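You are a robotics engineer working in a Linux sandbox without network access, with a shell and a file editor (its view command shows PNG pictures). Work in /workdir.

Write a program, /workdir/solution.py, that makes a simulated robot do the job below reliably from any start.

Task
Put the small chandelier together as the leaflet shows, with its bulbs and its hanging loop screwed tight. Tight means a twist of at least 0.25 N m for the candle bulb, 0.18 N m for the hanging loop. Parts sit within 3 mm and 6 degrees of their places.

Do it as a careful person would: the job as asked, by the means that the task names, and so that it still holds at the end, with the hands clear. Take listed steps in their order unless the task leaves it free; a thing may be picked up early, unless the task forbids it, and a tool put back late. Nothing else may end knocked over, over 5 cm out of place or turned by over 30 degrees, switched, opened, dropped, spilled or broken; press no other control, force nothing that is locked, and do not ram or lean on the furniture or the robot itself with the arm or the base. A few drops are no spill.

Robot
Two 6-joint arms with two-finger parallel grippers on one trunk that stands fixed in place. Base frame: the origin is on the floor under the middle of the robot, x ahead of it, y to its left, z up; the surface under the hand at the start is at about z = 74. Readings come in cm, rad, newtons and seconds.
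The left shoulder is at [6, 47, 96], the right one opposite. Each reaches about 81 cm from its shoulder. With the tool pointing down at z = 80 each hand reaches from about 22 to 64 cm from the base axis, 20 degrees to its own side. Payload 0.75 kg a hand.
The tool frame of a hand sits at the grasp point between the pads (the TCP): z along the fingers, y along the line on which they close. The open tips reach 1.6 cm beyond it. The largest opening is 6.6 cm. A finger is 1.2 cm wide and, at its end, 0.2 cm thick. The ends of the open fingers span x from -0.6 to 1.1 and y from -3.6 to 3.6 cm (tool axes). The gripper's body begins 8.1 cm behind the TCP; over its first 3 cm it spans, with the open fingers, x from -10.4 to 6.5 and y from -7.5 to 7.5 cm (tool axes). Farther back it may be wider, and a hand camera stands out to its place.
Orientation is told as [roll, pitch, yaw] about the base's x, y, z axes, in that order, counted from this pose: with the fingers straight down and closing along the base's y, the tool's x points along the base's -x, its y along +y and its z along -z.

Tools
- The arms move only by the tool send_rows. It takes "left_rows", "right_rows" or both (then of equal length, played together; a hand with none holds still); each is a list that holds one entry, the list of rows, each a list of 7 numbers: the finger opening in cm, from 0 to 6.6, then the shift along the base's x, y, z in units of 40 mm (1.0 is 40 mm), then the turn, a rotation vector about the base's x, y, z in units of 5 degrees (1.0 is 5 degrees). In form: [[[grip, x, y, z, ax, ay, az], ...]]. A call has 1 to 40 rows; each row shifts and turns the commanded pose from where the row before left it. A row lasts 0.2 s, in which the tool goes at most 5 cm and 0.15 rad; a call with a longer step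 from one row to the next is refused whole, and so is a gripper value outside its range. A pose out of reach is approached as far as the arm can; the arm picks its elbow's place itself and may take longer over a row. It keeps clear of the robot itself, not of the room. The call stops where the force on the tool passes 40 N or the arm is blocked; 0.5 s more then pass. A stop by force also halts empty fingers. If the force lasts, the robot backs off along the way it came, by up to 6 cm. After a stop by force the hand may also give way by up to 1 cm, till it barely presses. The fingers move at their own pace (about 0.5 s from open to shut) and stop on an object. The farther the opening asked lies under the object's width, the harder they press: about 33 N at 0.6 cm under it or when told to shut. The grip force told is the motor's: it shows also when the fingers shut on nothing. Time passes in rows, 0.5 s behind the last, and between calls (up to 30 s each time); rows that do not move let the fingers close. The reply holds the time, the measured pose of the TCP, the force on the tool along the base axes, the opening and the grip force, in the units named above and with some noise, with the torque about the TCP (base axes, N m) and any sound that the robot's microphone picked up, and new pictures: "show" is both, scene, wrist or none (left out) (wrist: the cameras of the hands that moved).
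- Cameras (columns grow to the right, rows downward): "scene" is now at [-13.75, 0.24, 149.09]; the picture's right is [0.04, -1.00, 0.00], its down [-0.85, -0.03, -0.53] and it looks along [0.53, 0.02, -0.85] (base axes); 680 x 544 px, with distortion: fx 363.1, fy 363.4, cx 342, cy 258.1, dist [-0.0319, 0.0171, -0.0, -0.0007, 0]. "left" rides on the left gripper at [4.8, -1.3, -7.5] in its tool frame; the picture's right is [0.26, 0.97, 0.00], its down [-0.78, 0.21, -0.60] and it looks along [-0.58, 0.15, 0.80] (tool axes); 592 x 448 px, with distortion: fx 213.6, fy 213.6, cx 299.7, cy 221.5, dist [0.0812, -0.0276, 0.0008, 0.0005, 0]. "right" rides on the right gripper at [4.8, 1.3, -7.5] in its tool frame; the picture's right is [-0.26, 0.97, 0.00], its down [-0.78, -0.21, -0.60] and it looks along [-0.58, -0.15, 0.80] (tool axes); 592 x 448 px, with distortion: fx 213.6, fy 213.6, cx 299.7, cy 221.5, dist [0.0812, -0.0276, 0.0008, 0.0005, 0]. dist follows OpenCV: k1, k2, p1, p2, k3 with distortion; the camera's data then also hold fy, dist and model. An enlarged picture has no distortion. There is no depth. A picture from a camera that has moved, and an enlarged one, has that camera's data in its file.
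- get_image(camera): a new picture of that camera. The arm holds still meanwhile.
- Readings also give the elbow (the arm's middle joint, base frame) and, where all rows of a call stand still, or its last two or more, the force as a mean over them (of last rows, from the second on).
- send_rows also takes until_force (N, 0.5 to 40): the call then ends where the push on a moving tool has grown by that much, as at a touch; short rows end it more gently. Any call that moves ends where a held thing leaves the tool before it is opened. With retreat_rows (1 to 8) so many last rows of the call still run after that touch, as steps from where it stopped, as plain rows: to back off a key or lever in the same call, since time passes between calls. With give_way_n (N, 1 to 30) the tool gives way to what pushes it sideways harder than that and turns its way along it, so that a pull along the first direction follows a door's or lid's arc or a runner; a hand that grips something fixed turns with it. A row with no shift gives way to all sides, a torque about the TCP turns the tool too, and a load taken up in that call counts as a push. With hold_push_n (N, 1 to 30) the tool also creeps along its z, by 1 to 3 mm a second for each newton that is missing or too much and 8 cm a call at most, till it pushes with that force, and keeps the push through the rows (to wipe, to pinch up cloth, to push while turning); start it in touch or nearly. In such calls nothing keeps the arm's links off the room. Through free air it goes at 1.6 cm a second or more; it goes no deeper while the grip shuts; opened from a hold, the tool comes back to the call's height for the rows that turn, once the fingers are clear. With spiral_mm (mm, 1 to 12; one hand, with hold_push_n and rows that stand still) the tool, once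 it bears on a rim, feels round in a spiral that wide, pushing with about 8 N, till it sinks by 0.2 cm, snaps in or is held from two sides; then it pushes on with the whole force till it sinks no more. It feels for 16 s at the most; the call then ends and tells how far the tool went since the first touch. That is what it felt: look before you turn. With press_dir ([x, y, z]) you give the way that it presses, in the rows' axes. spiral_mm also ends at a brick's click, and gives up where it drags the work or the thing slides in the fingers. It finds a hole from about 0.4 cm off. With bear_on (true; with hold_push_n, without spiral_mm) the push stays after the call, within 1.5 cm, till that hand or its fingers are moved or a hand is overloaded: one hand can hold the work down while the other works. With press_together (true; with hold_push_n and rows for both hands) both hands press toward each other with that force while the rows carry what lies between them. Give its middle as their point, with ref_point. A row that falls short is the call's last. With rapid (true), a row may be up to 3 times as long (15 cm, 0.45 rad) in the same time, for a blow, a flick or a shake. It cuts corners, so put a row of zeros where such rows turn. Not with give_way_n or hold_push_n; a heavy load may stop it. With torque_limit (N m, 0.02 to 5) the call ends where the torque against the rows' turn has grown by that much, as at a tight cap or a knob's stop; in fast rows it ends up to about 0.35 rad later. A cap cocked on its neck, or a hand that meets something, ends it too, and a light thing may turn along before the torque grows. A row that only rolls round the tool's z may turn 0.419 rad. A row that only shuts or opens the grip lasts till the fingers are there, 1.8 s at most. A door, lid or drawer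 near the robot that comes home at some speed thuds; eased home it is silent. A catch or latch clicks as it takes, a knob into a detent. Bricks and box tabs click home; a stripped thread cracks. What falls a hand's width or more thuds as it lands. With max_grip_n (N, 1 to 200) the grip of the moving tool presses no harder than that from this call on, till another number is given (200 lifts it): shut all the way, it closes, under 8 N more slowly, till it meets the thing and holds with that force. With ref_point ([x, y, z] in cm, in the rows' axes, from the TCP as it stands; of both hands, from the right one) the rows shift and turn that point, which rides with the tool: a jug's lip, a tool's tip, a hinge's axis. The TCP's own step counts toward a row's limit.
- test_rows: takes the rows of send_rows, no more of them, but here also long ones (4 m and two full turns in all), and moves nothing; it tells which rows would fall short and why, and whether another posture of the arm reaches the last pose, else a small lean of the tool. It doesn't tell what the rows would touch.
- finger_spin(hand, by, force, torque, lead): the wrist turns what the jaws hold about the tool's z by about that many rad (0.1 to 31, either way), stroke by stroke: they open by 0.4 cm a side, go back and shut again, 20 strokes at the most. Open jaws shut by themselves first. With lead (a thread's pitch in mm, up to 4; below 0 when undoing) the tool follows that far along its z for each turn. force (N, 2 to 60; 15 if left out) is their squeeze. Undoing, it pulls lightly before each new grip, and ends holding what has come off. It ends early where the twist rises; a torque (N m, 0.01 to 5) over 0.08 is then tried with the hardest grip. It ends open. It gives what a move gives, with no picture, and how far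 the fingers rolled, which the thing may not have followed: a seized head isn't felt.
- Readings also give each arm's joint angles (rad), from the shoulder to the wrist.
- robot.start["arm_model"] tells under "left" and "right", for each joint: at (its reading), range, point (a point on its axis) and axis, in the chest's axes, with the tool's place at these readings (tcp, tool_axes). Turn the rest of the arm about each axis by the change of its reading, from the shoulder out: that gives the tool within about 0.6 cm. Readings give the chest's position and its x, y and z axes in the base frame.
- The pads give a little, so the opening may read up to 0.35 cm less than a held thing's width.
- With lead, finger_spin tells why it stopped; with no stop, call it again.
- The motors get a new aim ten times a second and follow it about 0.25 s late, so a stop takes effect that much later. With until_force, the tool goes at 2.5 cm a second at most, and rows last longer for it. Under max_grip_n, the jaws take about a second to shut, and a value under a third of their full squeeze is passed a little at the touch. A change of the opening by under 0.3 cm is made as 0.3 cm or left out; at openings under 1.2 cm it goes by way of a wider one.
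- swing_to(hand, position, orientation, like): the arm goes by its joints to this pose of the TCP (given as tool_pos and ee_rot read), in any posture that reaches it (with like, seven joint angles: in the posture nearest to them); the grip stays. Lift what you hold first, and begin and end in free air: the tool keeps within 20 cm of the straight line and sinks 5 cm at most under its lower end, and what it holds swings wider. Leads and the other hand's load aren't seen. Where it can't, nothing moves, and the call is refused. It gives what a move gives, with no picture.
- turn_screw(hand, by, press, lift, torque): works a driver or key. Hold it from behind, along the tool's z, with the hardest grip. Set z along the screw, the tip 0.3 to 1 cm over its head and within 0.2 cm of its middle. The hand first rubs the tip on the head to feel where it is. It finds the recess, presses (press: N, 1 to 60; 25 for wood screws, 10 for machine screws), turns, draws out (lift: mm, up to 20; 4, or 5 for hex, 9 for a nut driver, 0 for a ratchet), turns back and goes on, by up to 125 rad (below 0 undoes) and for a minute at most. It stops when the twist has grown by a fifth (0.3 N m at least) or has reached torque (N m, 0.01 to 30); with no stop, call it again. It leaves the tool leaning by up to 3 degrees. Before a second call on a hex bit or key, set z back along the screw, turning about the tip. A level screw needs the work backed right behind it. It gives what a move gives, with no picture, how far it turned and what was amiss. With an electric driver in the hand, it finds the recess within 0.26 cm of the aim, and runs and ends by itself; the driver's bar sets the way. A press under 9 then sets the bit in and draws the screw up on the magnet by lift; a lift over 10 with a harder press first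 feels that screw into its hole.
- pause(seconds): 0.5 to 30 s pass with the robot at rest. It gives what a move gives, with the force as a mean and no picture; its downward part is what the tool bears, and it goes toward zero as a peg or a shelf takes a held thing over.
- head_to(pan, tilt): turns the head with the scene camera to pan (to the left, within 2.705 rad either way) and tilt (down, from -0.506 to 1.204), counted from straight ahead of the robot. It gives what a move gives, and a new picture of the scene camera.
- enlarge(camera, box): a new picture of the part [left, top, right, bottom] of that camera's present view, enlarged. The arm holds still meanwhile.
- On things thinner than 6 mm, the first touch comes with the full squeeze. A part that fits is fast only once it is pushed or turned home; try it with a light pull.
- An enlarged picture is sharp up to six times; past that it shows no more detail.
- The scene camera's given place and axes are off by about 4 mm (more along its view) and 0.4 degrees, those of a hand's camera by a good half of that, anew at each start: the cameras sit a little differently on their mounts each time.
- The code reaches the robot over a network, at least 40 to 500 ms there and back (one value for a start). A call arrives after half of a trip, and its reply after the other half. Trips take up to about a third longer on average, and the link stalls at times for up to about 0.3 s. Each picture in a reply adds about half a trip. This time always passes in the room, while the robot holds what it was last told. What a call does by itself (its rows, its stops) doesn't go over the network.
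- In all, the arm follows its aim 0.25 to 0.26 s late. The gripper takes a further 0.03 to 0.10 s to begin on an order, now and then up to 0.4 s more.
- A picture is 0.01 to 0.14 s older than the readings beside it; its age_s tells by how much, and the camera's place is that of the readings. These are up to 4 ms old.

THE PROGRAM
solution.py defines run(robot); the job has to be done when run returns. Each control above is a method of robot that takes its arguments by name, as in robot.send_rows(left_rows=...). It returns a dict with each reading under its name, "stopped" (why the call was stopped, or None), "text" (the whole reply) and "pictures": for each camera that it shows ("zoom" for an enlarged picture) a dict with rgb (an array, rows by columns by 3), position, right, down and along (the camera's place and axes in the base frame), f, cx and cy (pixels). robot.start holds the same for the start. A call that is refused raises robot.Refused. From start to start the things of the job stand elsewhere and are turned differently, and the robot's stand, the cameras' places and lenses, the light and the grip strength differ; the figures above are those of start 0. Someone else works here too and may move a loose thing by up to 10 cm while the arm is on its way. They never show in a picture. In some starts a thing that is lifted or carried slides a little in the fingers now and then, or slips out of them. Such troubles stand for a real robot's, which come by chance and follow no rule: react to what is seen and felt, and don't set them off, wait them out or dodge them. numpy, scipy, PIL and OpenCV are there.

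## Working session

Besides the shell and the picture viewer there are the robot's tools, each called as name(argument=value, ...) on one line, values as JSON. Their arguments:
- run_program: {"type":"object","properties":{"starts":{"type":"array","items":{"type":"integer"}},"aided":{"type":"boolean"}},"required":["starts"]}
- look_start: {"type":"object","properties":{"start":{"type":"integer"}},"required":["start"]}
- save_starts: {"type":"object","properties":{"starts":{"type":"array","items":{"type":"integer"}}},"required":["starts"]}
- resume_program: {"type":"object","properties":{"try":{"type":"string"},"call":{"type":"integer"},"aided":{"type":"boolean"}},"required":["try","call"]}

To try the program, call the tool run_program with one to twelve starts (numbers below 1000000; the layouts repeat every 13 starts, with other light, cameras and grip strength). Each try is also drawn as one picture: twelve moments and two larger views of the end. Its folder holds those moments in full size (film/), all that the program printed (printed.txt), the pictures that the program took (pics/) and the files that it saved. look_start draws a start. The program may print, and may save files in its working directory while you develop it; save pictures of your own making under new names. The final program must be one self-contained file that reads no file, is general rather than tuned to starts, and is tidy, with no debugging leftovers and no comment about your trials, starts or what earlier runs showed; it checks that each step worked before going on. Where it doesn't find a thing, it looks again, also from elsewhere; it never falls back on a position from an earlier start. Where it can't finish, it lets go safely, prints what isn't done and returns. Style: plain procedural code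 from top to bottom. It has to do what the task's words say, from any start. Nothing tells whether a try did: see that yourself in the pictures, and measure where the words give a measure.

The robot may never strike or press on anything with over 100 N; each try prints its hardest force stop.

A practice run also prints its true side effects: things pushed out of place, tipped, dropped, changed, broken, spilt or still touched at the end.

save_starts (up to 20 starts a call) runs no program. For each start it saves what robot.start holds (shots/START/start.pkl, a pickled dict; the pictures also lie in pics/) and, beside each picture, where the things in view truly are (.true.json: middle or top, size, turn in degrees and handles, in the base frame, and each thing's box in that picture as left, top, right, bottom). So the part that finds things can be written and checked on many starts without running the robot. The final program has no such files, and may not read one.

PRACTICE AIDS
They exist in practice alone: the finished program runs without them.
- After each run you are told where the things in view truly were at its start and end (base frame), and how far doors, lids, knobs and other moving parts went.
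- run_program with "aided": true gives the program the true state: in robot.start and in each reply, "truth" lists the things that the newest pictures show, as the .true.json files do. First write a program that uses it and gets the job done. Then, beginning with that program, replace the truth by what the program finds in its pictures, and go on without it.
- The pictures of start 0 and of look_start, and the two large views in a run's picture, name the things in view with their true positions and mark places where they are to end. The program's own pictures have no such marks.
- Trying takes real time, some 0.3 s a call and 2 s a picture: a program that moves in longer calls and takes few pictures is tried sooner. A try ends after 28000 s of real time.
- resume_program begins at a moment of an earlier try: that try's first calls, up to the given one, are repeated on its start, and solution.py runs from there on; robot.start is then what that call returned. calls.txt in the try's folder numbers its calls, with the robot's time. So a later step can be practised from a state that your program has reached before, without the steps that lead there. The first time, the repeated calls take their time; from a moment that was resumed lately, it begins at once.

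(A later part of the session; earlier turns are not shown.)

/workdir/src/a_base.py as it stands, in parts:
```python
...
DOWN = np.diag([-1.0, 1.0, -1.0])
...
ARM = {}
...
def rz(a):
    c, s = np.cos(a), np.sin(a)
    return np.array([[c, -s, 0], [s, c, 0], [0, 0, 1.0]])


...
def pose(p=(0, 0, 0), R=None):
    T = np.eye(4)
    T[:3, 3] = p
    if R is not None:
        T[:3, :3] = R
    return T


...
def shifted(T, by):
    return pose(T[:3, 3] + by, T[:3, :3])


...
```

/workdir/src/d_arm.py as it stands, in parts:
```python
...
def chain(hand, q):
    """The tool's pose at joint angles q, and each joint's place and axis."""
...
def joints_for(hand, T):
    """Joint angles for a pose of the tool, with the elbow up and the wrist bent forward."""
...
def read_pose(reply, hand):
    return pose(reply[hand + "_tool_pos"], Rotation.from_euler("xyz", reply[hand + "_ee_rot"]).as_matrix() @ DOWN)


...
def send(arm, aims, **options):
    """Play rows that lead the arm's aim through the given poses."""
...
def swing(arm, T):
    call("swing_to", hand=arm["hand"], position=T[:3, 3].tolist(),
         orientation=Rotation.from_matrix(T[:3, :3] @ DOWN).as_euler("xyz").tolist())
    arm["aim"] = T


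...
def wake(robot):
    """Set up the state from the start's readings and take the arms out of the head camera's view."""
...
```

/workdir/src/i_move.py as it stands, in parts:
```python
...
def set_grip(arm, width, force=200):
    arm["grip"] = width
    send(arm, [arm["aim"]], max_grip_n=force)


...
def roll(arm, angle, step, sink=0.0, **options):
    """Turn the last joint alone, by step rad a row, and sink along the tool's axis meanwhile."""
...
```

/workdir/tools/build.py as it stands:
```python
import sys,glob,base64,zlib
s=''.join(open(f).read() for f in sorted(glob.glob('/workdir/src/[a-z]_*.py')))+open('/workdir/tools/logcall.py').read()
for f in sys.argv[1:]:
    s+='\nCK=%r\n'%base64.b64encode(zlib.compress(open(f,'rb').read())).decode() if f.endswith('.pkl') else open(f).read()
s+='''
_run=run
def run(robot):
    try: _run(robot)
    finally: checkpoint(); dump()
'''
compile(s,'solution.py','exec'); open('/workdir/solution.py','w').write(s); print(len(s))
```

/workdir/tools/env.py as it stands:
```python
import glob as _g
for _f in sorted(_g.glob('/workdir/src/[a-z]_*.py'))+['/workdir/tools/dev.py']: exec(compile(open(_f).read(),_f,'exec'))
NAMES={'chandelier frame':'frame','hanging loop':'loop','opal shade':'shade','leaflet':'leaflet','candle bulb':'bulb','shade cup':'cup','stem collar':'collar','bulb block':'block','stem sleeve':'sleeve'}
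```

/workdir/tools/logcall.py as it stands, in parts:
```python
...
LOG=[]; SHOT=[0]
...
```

```bash
cd /workdir && export OMP_NUM_THREADS=1; python - <<'E'
exec(open('tools/env.py').read())
L=pickle.load(open('runs/021_start2/log.pkl','rb'))
np.set_printoptions(precision=3)
for i in list(range(154,166))+list(range(186,199)):
    n,k,r=L[i-1]
    if 'left_tool_pos' in r:
        print(i,joints_for('left',read_pose(r,'left')),r['left_joint angles'],r['left_tool_pos'],r['left_ft_force'],r['left_wrist_torque'])
E
```

```text
154 [-1.008  0.476  2.038  0.05   0.607 -0.072] [1.007, 0.475, 0.0, 2.037, -0.049, 0.609, 0.07] [26.3, 15.93, 75.71] [0.4, -2.0, 2.9] [0.15, 0.15, 0.05]
155 [-1.008  0.476  2.038  0.05   0.606 -0.072] [1.007, 0.476, 0.0, 2.037, -0.049, 0.609, 0.07] [26.29, 15.93, 75.69] [-2.0, 2.2, 5.3] [-0.15, -0.14, -0.02]
156 [-1.007  0.411  2.032  0.049  0.679 -0.075] [1.007, 0.41, 0.0, 2.032, -0.049, 0.679, 0.075] [26.36, 15.93, 78.18] [0.0, -1.0, -6.3] [-0.18, -0.07, 0.01]
157 [-1.006  0.67   0.98   0.045  1.48  -2.673] [1.007, 0.668, 0.0, 0.984, -0.045, 1.477, 2.672] [35.33, 2.33, 93.48] [-8.2, 12.4, -3.9] [-0.18, -0.12, 0.01]
160 [-1.009  0.705  0.963  0.052  1.488 -2.685] [1.009, 0.703, 0.0, 0.965, -0.051, 1.485, 2.684] [35.4, 2.22, 92.14] [-7.1, 14.2, -2.7] [-0.15, -0.04, -0.04]
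163 [-1.01   0.71   0.957  0.059  1.494 -2.714] [1.009, 0.71, 0.0, 0.958, -0.058, 1.492, 2.712] [35.47, 2.28, 92.04] [-8.0, 13.4, -2.8] [-0.19, -0.09, -0.04]
164 [-1.01   0.715  0.954  0.055  1.494 -2.709] [1.009, 0.714, 0.0, 0.956, -0.054, 1.492, 2.707] [35.45, 2.2, 91.88] [-2.3, 4.3, -0.1] [-0.16, -0.2, -0.02]
165 [-1.01   0.714  0.965  0.053  1.481 -2.709] [1.011, 0.714, 0.0, 0.965, -0.052, 1.482, 2.707] [35.42, 2.16, 91.6] [8.6, -14.0, 0.0] [0.17, -0.03, -0.04]
186 [-1.002  0.668  1.074  0.036  1.371  2.735] [1.002, 0.668, 0.0, 1.075, -0.037, 1.368, -2.735] [35.34, 2.39, 90.79] [-3.7, 4.2, -3.3] [-0.14, -0.17, 0.01]
189 [-1.002  0.668  1.069  0.04   1.376 -0.455] [1.002, 0.668, 0.0, 1.068, -0.04, 1.377, 0.456] [35.42, 2.41, 90.96] [-3.9, 4.4, -1.8] [0.0, -0.11, -0.05]
190 [-1.006  0.677  1.055  0.045  1.388 -0.428] [1.005, 0.677, 0.0, 1.054, -0.044, 1.389, 0.428] [35.36, 2.29, 90.91] [-7.2, 12.4, -1.9] [-0.21, -0.02, -0.01]
191 [-1.007  0.679  1.05   0.049  1.394 -0.396] [1.007, 0.679, 0.0, 1.051, -0.047, 1.393, 0.396] [35.37, 2.29, 90.94] [2.9, -5.5, -0.6] [-0.05, -0.04, 0.03]
192 [-1.007  0.677  1.071  0.051  1.371 -0.41 ] [1.007, 0.677, 0.0, 1.07, -0.051, 1.372, 0.41] [35.38, 2.38, 90.41] [9.4, -14.8, -0.8] [0.12, 0.16, 0.0]
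193 [-1.008  0.676  1.057  0.05   1.389 -0.412] [1.007, 0.677, 0.0, 1.056, -0.051, 1.391, 0.41] [35.35, 2.37, 90.87] [-0.7, -0.4, -5.2] [-0.12, -0.06, -0.04]
194 [-1.008  0.677  1.055  0.05   1.391 -0.413] [1.007, 0.677, 0.0, 1.056, -0.051, 1.391, 0.412] [35.35, 2.36, 90.87] [3.6, -7.4, -0.2] [0.15, 0.07, 0.05]
195 [-1.005  0.668  1.074  0.045  1.364  2.685] [1.005, 0.668, 0.0, 1.073, -0.045, 1.365, -2.686] [35.45, 2.29, 90.79] [8.4, -11.7, -0.3] [0.27, 0.11, 0.03]
196 [-1.005  0.669  1.072  0.045  1.366  2.799] [1.005, 0.668, 0.0, 1.073, -0.045, 1.365, -2.801] [35.44, 2.28, 90.79] [5.8, -10.0, -0.5] [0.05, 0.07, 0.02]
197 [-1.004  0.669  1.073  0.043  1.364  2.814] [1.004, 0.668, 0.0, 1.075, -0.044, 1.361, -2.815] [35.46, 2.28, 90.78] [7.3, -11.7, 4.1] [0.38, 0.05, 0.05]
198 [-1.003  0.668  1.081  0.041  1.353  2.817] [1.004, 0.667, 0.0, 1.082, -0.042, 1.351, -2.817] [35.48, 2.26, 90.58] [6.7, -10.6, 0.4] [0.16, -0.01, 0.02]
```

```bash
cd /workdir && cat > tmp/exp.py <<'E'
def run(robot):
    wake(robot)
    arm=ARM['left']; h='left'
    swing(arm,pose((35.4,2.3,104),DOWN))
    q0=joints_for(h,pose((35.4,2.3,95),DOWN)); send(arm,[chain(h,q0)[0]])
    def show(tag):
        r=LOG[-1][2]; q=arm['q']; T,pl,ax=chain(h,q); F=np.array(r[h+'_ft_force'])
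        tau=-np.array([(np.cross((pl[4]-p)/100,F))@x for p,x in zip(pl[:3],ax)])
        print(tag,'aim',' '.join('%4d'%round(x) for x in 1000*(joints_for(h,arm['aim'])-q0)),' q',' '.join('%4d'%round(x) for x in 1000*(q-q0)),' tau',' '.join('%4d'%x for x in 100*tau))
    for k in range(6): send(arm,[arm['aim']]); show('A')
    for j,step in((2,.005),(4,.005)):
        for s in [1]*6+[-1]*8+[1]*2:
            send(arm,[chain(h,joints_for(h,arm['aim'])+np.eye(6)[j]*s*step)[0]]); show('J%d'%(j+1))
    for s in (1,-1,1,-1):
        roll(arm,3.1*s,0.4); show('R'); send(arm,[arm['aim']]); show(' ')
    for s in (1,-1):
        roll(arm,3.1*s,0.08); show('r'); send(arm,[arm['aim']]); show(' ')
    for w in (0,4.8,0,4.8): set_grip(arm,w); show('G')
E
python tools/build.py tmp/exp.py
```

```text
96515
```

run_program(starts=[2])

```text
start 2: the program ran to its end; ended at 78 s after 59 calls; force stops 0; side effects: none; picture: runs/022_start2/film.png
truly, at the start (base frame, cm): chandelier frame middle [39.4, 3.0, 81.9], turned -127.0 degrees; shade cup middle [61.3, 21.5, 74.8], turned 87.0 degrees; opal shade middle [74.3, 39.4, 78.9], turned 126.0 degrees; shade cup middle [43.4, 29.1, 74.8], turned 63.0 degrees; opal shade middle [56.2, 33.9, 78.9], turned 32.0 degrees; shade cup middle [62.9, 9.6, 74.8], turned -96.0 degrees; opal shade middle [36.8, 42.3, 78.9], turned -3.0 degrees; stem sleeve middle [37.9, -27.1, 78.0], turned -2.0 degrees; stem collar middle [56.4, -40.1, 75.0], turned 103.0 degrees; candle bulb middle [33.0, -19.1, 75.6], turned 84.0 degrees; candle bulb middle [62.8, -5.4, 75.6], turned 95.0 degrees; candle bulb middle [53.9, -28.6, 75.6], turned 58.0 degrees; hanging loop middle [39.7, -35.9, 74.9], turned -175.0 degrees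; bulb block middle [48.5, -19.5, 75.1], turned 0.0 degrees
truly, at the end (base frame, cm): chandelier frame middle [39.4, 3.0, 81.9], turned -127.0 degrees; shade cup middle [61.3, 21.5, 74.8], turned 87.0 degrees; opal shade middle [74.3, 39.4, 78.9], turned 126.0 degrees; shade cup middle [43.4, 29.1, 74.8], turned 63.0 degrees; opal shade middle [56.2, 33.9, 78.9], turned 32.0 degrees; shade cup middle [62.9, 9.6, 74.8], turned -96.0 degrees; opal shade middle [36.8, 42.3, 78.9], turned -3.0 degrees; stem sleeve middle [37.9, -27.1, 78.0], turned -2.0 degrees; stem collar middle [56.4, -40.1, 75.0], turned 103.0 degrees; candle bulb middle [33.0, -19.1, 75.6], turned 84.0 degrees; candle bulb middle [53.9, -28.6, 75.6], turned 58.0 degrees; hanging loop middle [39.7, -35.9, 74.9], turned -175.0 degrees; bulb block middle [48.5, -19.5, 75.1], turned 0.0 degrees
im    0    0    0    0   25    0  q    0   28    9    1   19    0  tau   13 -143   59
J5 aim    0    0    0    0   30    0  q    0   28    9    1   19    0  tau  -54 -194   -2
J5 aim    0    0    0    0   25    0  q    0   28    9    1   19    0  tau  -52 -181    7
J5 aim    0    0    0    0   20    0  q    0   27   11    1   20    0  tau   25 -101 -113
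J5 aim    0    0    0    0   15    0  q    0   28    9    1   16    0  tau    5 -169    6
J5 aim    0    0    0    0   10    0  q    0   28    9    1   16    0  tau   44 -100  -50
J5 aim    0    0    0    0    5    0  q    0   29    8    2   12    0  tau  -24 -115  -94
J5 aim    0    0    0    0    0    0  q   -1   30    8    3   -4   -1  tau   31 -171   84
J5 aim    0    0    0    0   -5    0  q   -1   29    8    3   -4   -1  tau    9 -119  -83
J5 aim    0    0    0    0  -10    0  q    0   29    9    0   -5    0  tau    1 -186 -105
J5 aim    0    0    0    0   -5    0  q    0   29    9    0   -5    0  tau   11 -164  -75
J5 aim    0    0    0    0    0    0  q   -1   29    8    0    1    0  tau    6 -159 -114
R aim    0    0    0    0    0 3100  q    0   29    4    0    0 3093  tau   10 -168   60
  aim    0    0    0    0    0 3100  q    0   29    3    1    1 3096  tau   13 -138   95
R aim    0    0    0    0    0    0  q    0   28    8    2    1    4  tau  -52 -177  -14
  aim    0    0    0    0    0    0  q    0   27    9    0   -2    3  tau   10 -194   18
R aim    0    0    0    0    0 3100  q    0   28    7   -1   -4 3096  tau  -14 -212   30
  aim    0    0    0    0    0 3100  q    0   29    5   -1   -1 3096  tau  -26 -174  -15
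R aim    0    0    0    0    0    0  q   -1   30    7    1   -1    6  tau  -24 -182  -45
  aim    0    0    0    0    0    0  q   -1   30    7    1   -1    6  tau   10 -198  -61
r aim    0    0    0    0    0 3100  q    0   28    6    0    6 3091  tau   24 -100  -25
  aim    0    0    0    0    0 3100  q    0   28    6    0    6 3091  tau   -2 -144  -42
r aim    0    0    0    0    0    0  q    0   27    7    1    6    4  tau  -10 -113 -150
  aim    0    0    0    0    0    0  q    0   27    4    1    8    4  tau   29  -53 -109
G aim    0    0    0    0    0    0  q    0   28    2   -4    5    3  tau   -2  -36   48
G aim    0    0    0    0    0    0  q   -1   28    3    2    3    3  tau   31  -90  -19
G aim    0    0    0    0    0    0  q   -1   28    3    2    3    3  tau   11 -109  -18
G aim    0    0    0    0    0    0  q   -1   28    3    2    3    3  tau  -30 -142  -25
```

```bash
cd /workdir && head -28 runs/022_start2/printed.txt
```

```text
A aim    0    0    0    0    0    0  q   -1   31    8   -1    1    0  tau  -32 -275   67
A aim    0    0    0    0    0    0  q   -1   31    8   -1    1    0  tau  -30 -261   80
A aim    0    0    0    0    0    0  q   -1   31    8   -1    1    0  tau   16 -310   53
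A aim    0    0    0    0    0    0  q   -1   31    8   -1    1    0  tau  -22 -259   69
A aim    0    0    0    0    0    0  q   -1   31    8   -1    1    0  tau  -25 -313   46
A aim    0    0    0    0    0    0  q   -1   31    8   -1    1    0  tau   -6 -271   74
J3 aim    0    0    5    0    0    0  q    0   28   16   -1    2    0  tau   28 -216 -108
J3 aim    0    0   10    0    0    0  q    0   28   19   -1   -1    0  tau   32 -222   77
J3 aim    0    0   15    0    0    0  q    0   28   19   -1   -1    0  tau  -40 -202   23
J3 aim    0    0   20    0    0    0  q   -1   29   31    0   -7    0  tau   51 -252  -12
J3 aim    0    0   25    0    0    0  q    0   29   32   -1   -4    0  tau    2 -222   -5
J3 aim    0    0   30    0    0    0  q    0   29   45   -1   -8   -1  tau   23 -281  -33
J3 aim    0    0   25    0    0    0  q   -1   29   36    0    2   -2  tau   -2 -123 -126
J3 aim    0    0   20    0    0    0  q   -1   29   33    0    5   -2  tau    4 -153 -117
J3 aim    0    0   15    0    0    0  q   -1   27   33    0    0    0  tau    9 -126  -79
J3 aim    0    0   10    0    0    0  q    0   29   23    0    2    0  tau   13 -106  -52
J3 aim    0    0    5    0    0    0  q   -1   29   16   -1    3    0  tau   27 -202  -45
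J3 aim    0    0    0    0    0    0  q   -1   28   11    0    2    0  tau  -20 -138 -134
J3 aim    0    0   -5    0    0    0  q   -1   29    6    1    2   -1  tau    8 -147 -140
J3 aim    0    0  -10    0    0    0  q    0   29    0    1    2    0  tau  -12 -130 -137
J3 aim    0    0   -5    0    0    0  q    0   29    0    1   -1    0  tau   14 -146   67
J3 aim    0    0    0    0    0    0  q   -1   28    8    2   -4   -1  tau  -19 -228   57
J5 aim    0    0    0    0    5    0  q   -1   29   10    2   -2   -1  tau   -2 -234   16
J5 aim    0    0    0    0   10    0  q    0   27   13    1   -1    0  tau   13 -231  -39
J5 aim    0    0    0    0   15    0  q   -1   27    7    1   19    0  tau   28  -93 -134
J5 aim    0    0    0    0   20    0  q   -1   27    7    1   20    0  tau   17 -210  -68
J5 aim    0    0    0    0   25    0  q    0   28    9    1   19    0  tau   13 -143   59
J5 aim    0    0    0    0   30    0  q    0   28    9    1   19    0  tau  -54 -194   -2
```

```bash
cd /workdir && cat > tmp/exp.py <<'E'
def run(robot):
    wake(robot)
    arm=ARM['left']; h='left'
    swing(arm,pose((35.4,2.3,104),DOWN))
    q0=joints_for(h,pose((35.4,2.3,95),DOWN)); send(arm,[chain(h,q0)[0]])
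    out=open('o.txt','w')
    def show(tag):
        r=LOG[-1][2]; q=np.array(r['left_joint angles'])[[0,1,3,4,5,6]]*[-1,1,1,-1,1,-1]; T,pl,ax=chain(h,q); F=np.array(r[h+'_ft_force'])
        tau=-np.r_[[(np.cross((pl[4]-p)/100,F))@x for p,x in zip(pl[:3],ax)],ax[3:]@r[h+'_wrist_torque']]
        e=rz(-q0[0])@(np.array(r['left_tool_pos'])-arm['aim'][:3,3])
        print(tag,'aim',' '.join('%3d'%round(x) for x in 1000*(joints_for(h,arm['aim'])-q0)),' q',' '.join('%3d'%round(x) for x in 1000*(q-q0)),' tau',' '.join('%4d'%x for x in 100*tau[[0,1,2,4]]),e,file=out,flush=True)
    show('0')
    for k in range(6): send(arm,[shifted(arm['aim'],[0.002*(-1)**k,0,0])]); show('t')
    for k in range(6): send(arm,[shifted(arm['aim'],[0.03*(-1)**k,0,0])]); show('T')
    for j,step,n,z in((4,.005,1,3),(4,.005,5,0),(0,.002,1,0)):
        for s in [1]*5+[-1]*5:
            a=joints_for(h,arm['aim'])
            aims=[chain(h,a+np.eye(6)[j]*s*step*(k+1)/n)[0] for k in range(n)]
            send(arm,aims+aims[-1:]*z); show('J%d n%d z%d'%(j+1,n,z))
E
python tools/build.py tmp/exp.py
```

```text
96708
```

run_program(starts=[2])

```text
start 2: the program ran to its end; ended at 59 s after 47 calls; force stops 0; side effects: none; picture: runs/023_start2/film.png
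truly, at the start (base frame, cm): chandelier frame middle [39.4, 3.0, 81.9], turned -127.0 degrees; shade cup middle [61.3, 21.5, 74.8], turned 87.0 degrees; opal shade middle [74.3, 39.4, 78.9], turned 126.0 degrees; shade cup middle [43.4, 29.1, 74.8], turned 63.0 degrees; opal shade middle [56.2, 33.9, 78.9], turned 32.0 degrees; shade cup middle [62.9, 9.6, 74.8], turned -96.0 degrees; opal shade middle [36.8, 42.3, 78.9], turned -3.0 degrees; stem sleeve middle [37.9, -27.1, 78.0], turned -2.0 degrees; stem collar middle [56.4, -40.1, 75.0], turned 103.0 degrees; candle bulb middle [33.0, -19.1, 75.6], turned 84.0 degrees; candle bulb middle [62.8, -5.4, 75.6], turned 95.0 degrees; candle bulb middle [53.9, -28.6, 75.6], turned 58.0 degrees; hanging loop middle [39.7, -35.9, 74.9], turned -175.0 degrees; bulb block middle [48.5, -19.5, 75.1], turned 0.0 degrees
truly, at the end (base frame, cm): chandelier frame middle [39.4, 3.0, 81.9], turned -127.0 degrees; shade cup middle [61.3, 21.5, 74.8], turned 87.0 degrees; opal shade middle [74.3, 39.4, 78.9], turned 126.0 degrees; shade cup middle [43.4, 29.1, 74.8], turned 63.0 degrees; opal shade middle [56.2, 33.9, 78.9], turned 32.0 degrees; shade cup middle [62.9, 9.6, 74.8], turned -96.0 degrees; opal shade middle [36.8, 42.3, 78.9], turned -3.0 degrees; stem sleeve middle [37.9, -27.1, 78.0], turned -2.0 degrees; stem collar middle [56.4, -40.1, 75.0], turned 103.0 degrees; candle bulb middle [33.0, -19.1, 75.6], turned 84.0 degrees; candle bulb middle [53.9, -28.6, 75.6], turned 58.0 degrees; hanging loop middle [39.7, -35.9, 74.9], turned -175.0 degrees; bulb block middle [48.5, -19.5, 75.1], turned 0.0 degrees
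```

```bash
cd /workdir && cat runs/023_start2/o.txt
```

```text
0 aim   0   0   0   0   0   0  q  -1  35   3  -2   6   1  tau   16 -297   55  -11 [-0.25 -0.07 -1.96]
t aim   0   0   0   0   0   0  q  -1  31   6  -2   1   1  tau  -33 -276   66  -22 [-0.25 -0.07 -1.92]
t aim   0   0   0   0   0   0  q  -1  31   6  -2   1   1  tau  -30 -262   79  -23 [-0.25 -0.07 -1.92]
t aim   0   0   0   0   0   0  q  -1  31   6  -2   1   1  tau   16 -312   52  -23 [-0.25 -0.07 -1.92]
t aim   0   0   0   0   0   0  q  -1  31   6  -2   1   1  tau  -22 -261   68  -23 [-0.25 -0.07 -1.92]
t aim   0   0   0   0   0   0  q  -1  31   6  -2   1   1  tau  -25 -315   45  -20 [-0.25 -0.07 -1.92]
t aim   0   0   0   0   0   0  q  -1  31   6  -2   1   1  tau   -6 -272   73  -22 [-0.25 -0.07 -1.92]
T aim   0   1  -1   0   1   0  q  -1  31   8  -2   1   1  tau  -52 -261   59  -18 [-0.26 -0.09 -1.92]
T aim   0   0   0   0   0   0  q  -1  31   8  -2   1   1  tau    6 -282   40  -18 [-0.25 -0.07 -1.92]
T aim   0   1  -1   0   1   0  q  -1  31   8  -2   1   1  tau   33 -284  -34   -5 [-0.26 -0.09 -1.92]
T aim   0   0   0   0   0   0  q  -1  31   8  -2   1   1  tau    0 -208   -3   -3 [-0.25 -0.07 -1.92]
T aim   0   1  -1   0   1   0  q  -1  31   8  -2   1   1  tau    6 -233  -14   -3 [-0.26 -0.09 -1.92]
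T aim   0   0   0   0   0   0  q  -1  31   8  -2   1   1  tau  -24 -298  -50    0 [-0.25 -0.07 -1.92]
J5 n1 z3 aim   0   0   0   0   5   0  q  -1  31   6  -2   9   1  tau   -3 -185 -126   16 [-0.31 -0.04 -1.9 ]
J5 n1 z3 aim   0   0   0   0  10   0  q  -1  31   6  -2   9   1  tau  -17 -196    2   -7 [-0.21 -0.04 -1.9 ]
J5 n1 z3 aim   0   0   0   0  15   0  q  -1  31   6  -2  16   1  tau    9 -188  -87   13 [-0.22 -0.04 -1.9 ]
J5 n1 z3 aim   0   0   0   0  20   0  q  -1  31   6  -2  16   1  tau  -20 -261   54  -19 [-0.12 -0.04 -1.9 ]
J5 n1 z3 aim   0   0   0   0  25   0  q  -1  31   6  -2  23   1  tau   22 -207   10    0 [-0.17 -0.04 -1.9 ]
J5 n1 z3 aim   0   0   0   0  20   0  q  -1  31   1  -2  27   1  tau    8 -100 -130   18 [-0.25 -0.04 -1.72]
J5 n1 z3 aim   0   0   0   0  15   0  q  -1  31   1   0  22   1  tau   12 -155   21  -18 [-0.2  -0.04 -1.75]
J5 n1 z3 aim   0   0   0   0  10   0  q  -1  31   1   0  13   1  tau  -35 -181   58  -19 [-0.17 -0.01 -1.74]
J5 n1 z3 aim   0   0   0   0   5   0  q  -1  31   1   0  13   1  tau   27 -136    1   -5 [-0.27 -0.01 -1.74]
J5 n1 z3 aim   0   0   0   0   0   0  q  -1  31   5   0   6   1  tau   21 -187   53  -19 [-0.25 -0.03 -1.85]
J5 n5 z0 aim   0   0   0   0   5   0  q  -1  31  12   0   1   1  tau  -38 -280   60  -19 [-0.2   0.   -2.03]
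J5 n5 z0 aim   0   0   0   0  10   0  q  -1  31  12   0   9   1  tau   26 -192  -90   20 [-0.29 -0.01 -2.04]
J5 n5 z0 aim   0   0   0   0  15   0  q  -1  29  15   0   8   1  tau   -9 -260   11   -8 [-0.25 -0.02 -2.03]
J5 n5 z0 aim   0   0   0   0  20   0  q  -1  29  15   0  18   1  tau    4 -121 -119   16 [-0.32 -0.   -1.97]
J5 n5 z0 aim   0   0   0   0  25   0  q  -1  29  13   0  18   1  tau  -16 -263  -46   -2 [-0.22 -0.   -1.98]
J5 n5 z0 aim   0   0   0   0  20   0  q  -1  29  13   0  18   1  tau    7 -196  -14    1 [-0.32 -0.   -1.97]
J5 n5 z0 aim   0   0   0   0  15   0  q  -1  29  10   2  18   1  tau  -38 -166  -18  -19 [-0.33  0.02 -1.84]
J5 n5 z0 aim   0   0   0   0  10   0  q  -1  29   8   2  15   1  tau  -51 -130  -43   -4 [-0.33  0.03 -1.81]
J5 n5 z0 aim   0   0   0   0   5   0  q  -1  29   6   3  13   1  tau   14 -110  -13  -18 [-0.33  0.03 -1.73]
J5 n5 z0 aim   0   0   0   0   0   0  q  -1  29   8   2  -1   1  tau   -2 -220  -45    8 [-0.19 -0.   -1.82]
J1 n1 z0 aim   2   0   0   0   0   0  q  -1  29   8   2  -1   1  tau  -38 -127  -43   11 [-0.19 -0.11 -1.82]
J1 n1 z0 aim   4   0   0   0   0   0  q   1  29   8   2  -3   3  tau  -16 -202  -36    4 [-0.22 -0.12 -1.84]
J1 n1 z0 aim   6   0   0   0   0   0  q   3  29   8   2  -3   5  tau   31 -163  -15    5 [-0.2  -0.12 -1.82]
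J1 n1 z0 aim   8   0   0   0   0   0  q   5  29   8   2   4   3  tau   37 -147 -140   24 [-0.31 -0.16 -1.82]
J1 n1 z0 aim  10   0   0   0   0   0  q   6  29   8   2   6   3  tau    6  -86 -115   16 [-0.3  -0.2  -1.76]
J1 n1 z0 aim   8   0   0   0   0   0  q   6  29   3   2   8   3  tau    6 -129 -162   16 [-0.29 -0.08 -1.64]
J1 n1 z0 aim   6   0   0   0   0   0  q   6  29   3   2   9   1  tau   25  -73  -87   17 [-0.29  0.02 -1.63]
J1 n1 z0 aim   4   0   0   0   0   0  q   6  29   3   2   9  -2  tau   13  -86  -89   -2 [-0.29  0.13 -1.63]
J1 n1 z0 aim   2   0   0   0   0   0  q   6  29   3  -2   4   3  tau    1  -94   74  -25 [-0.22  0.18 -1.63]
J1 n1 z0 aim   0   0   0   0   0   0  q   5  29   3  -2   4   3  tau   -9 -166   -2  -15 [-0.21  0.23 -1.67]
```

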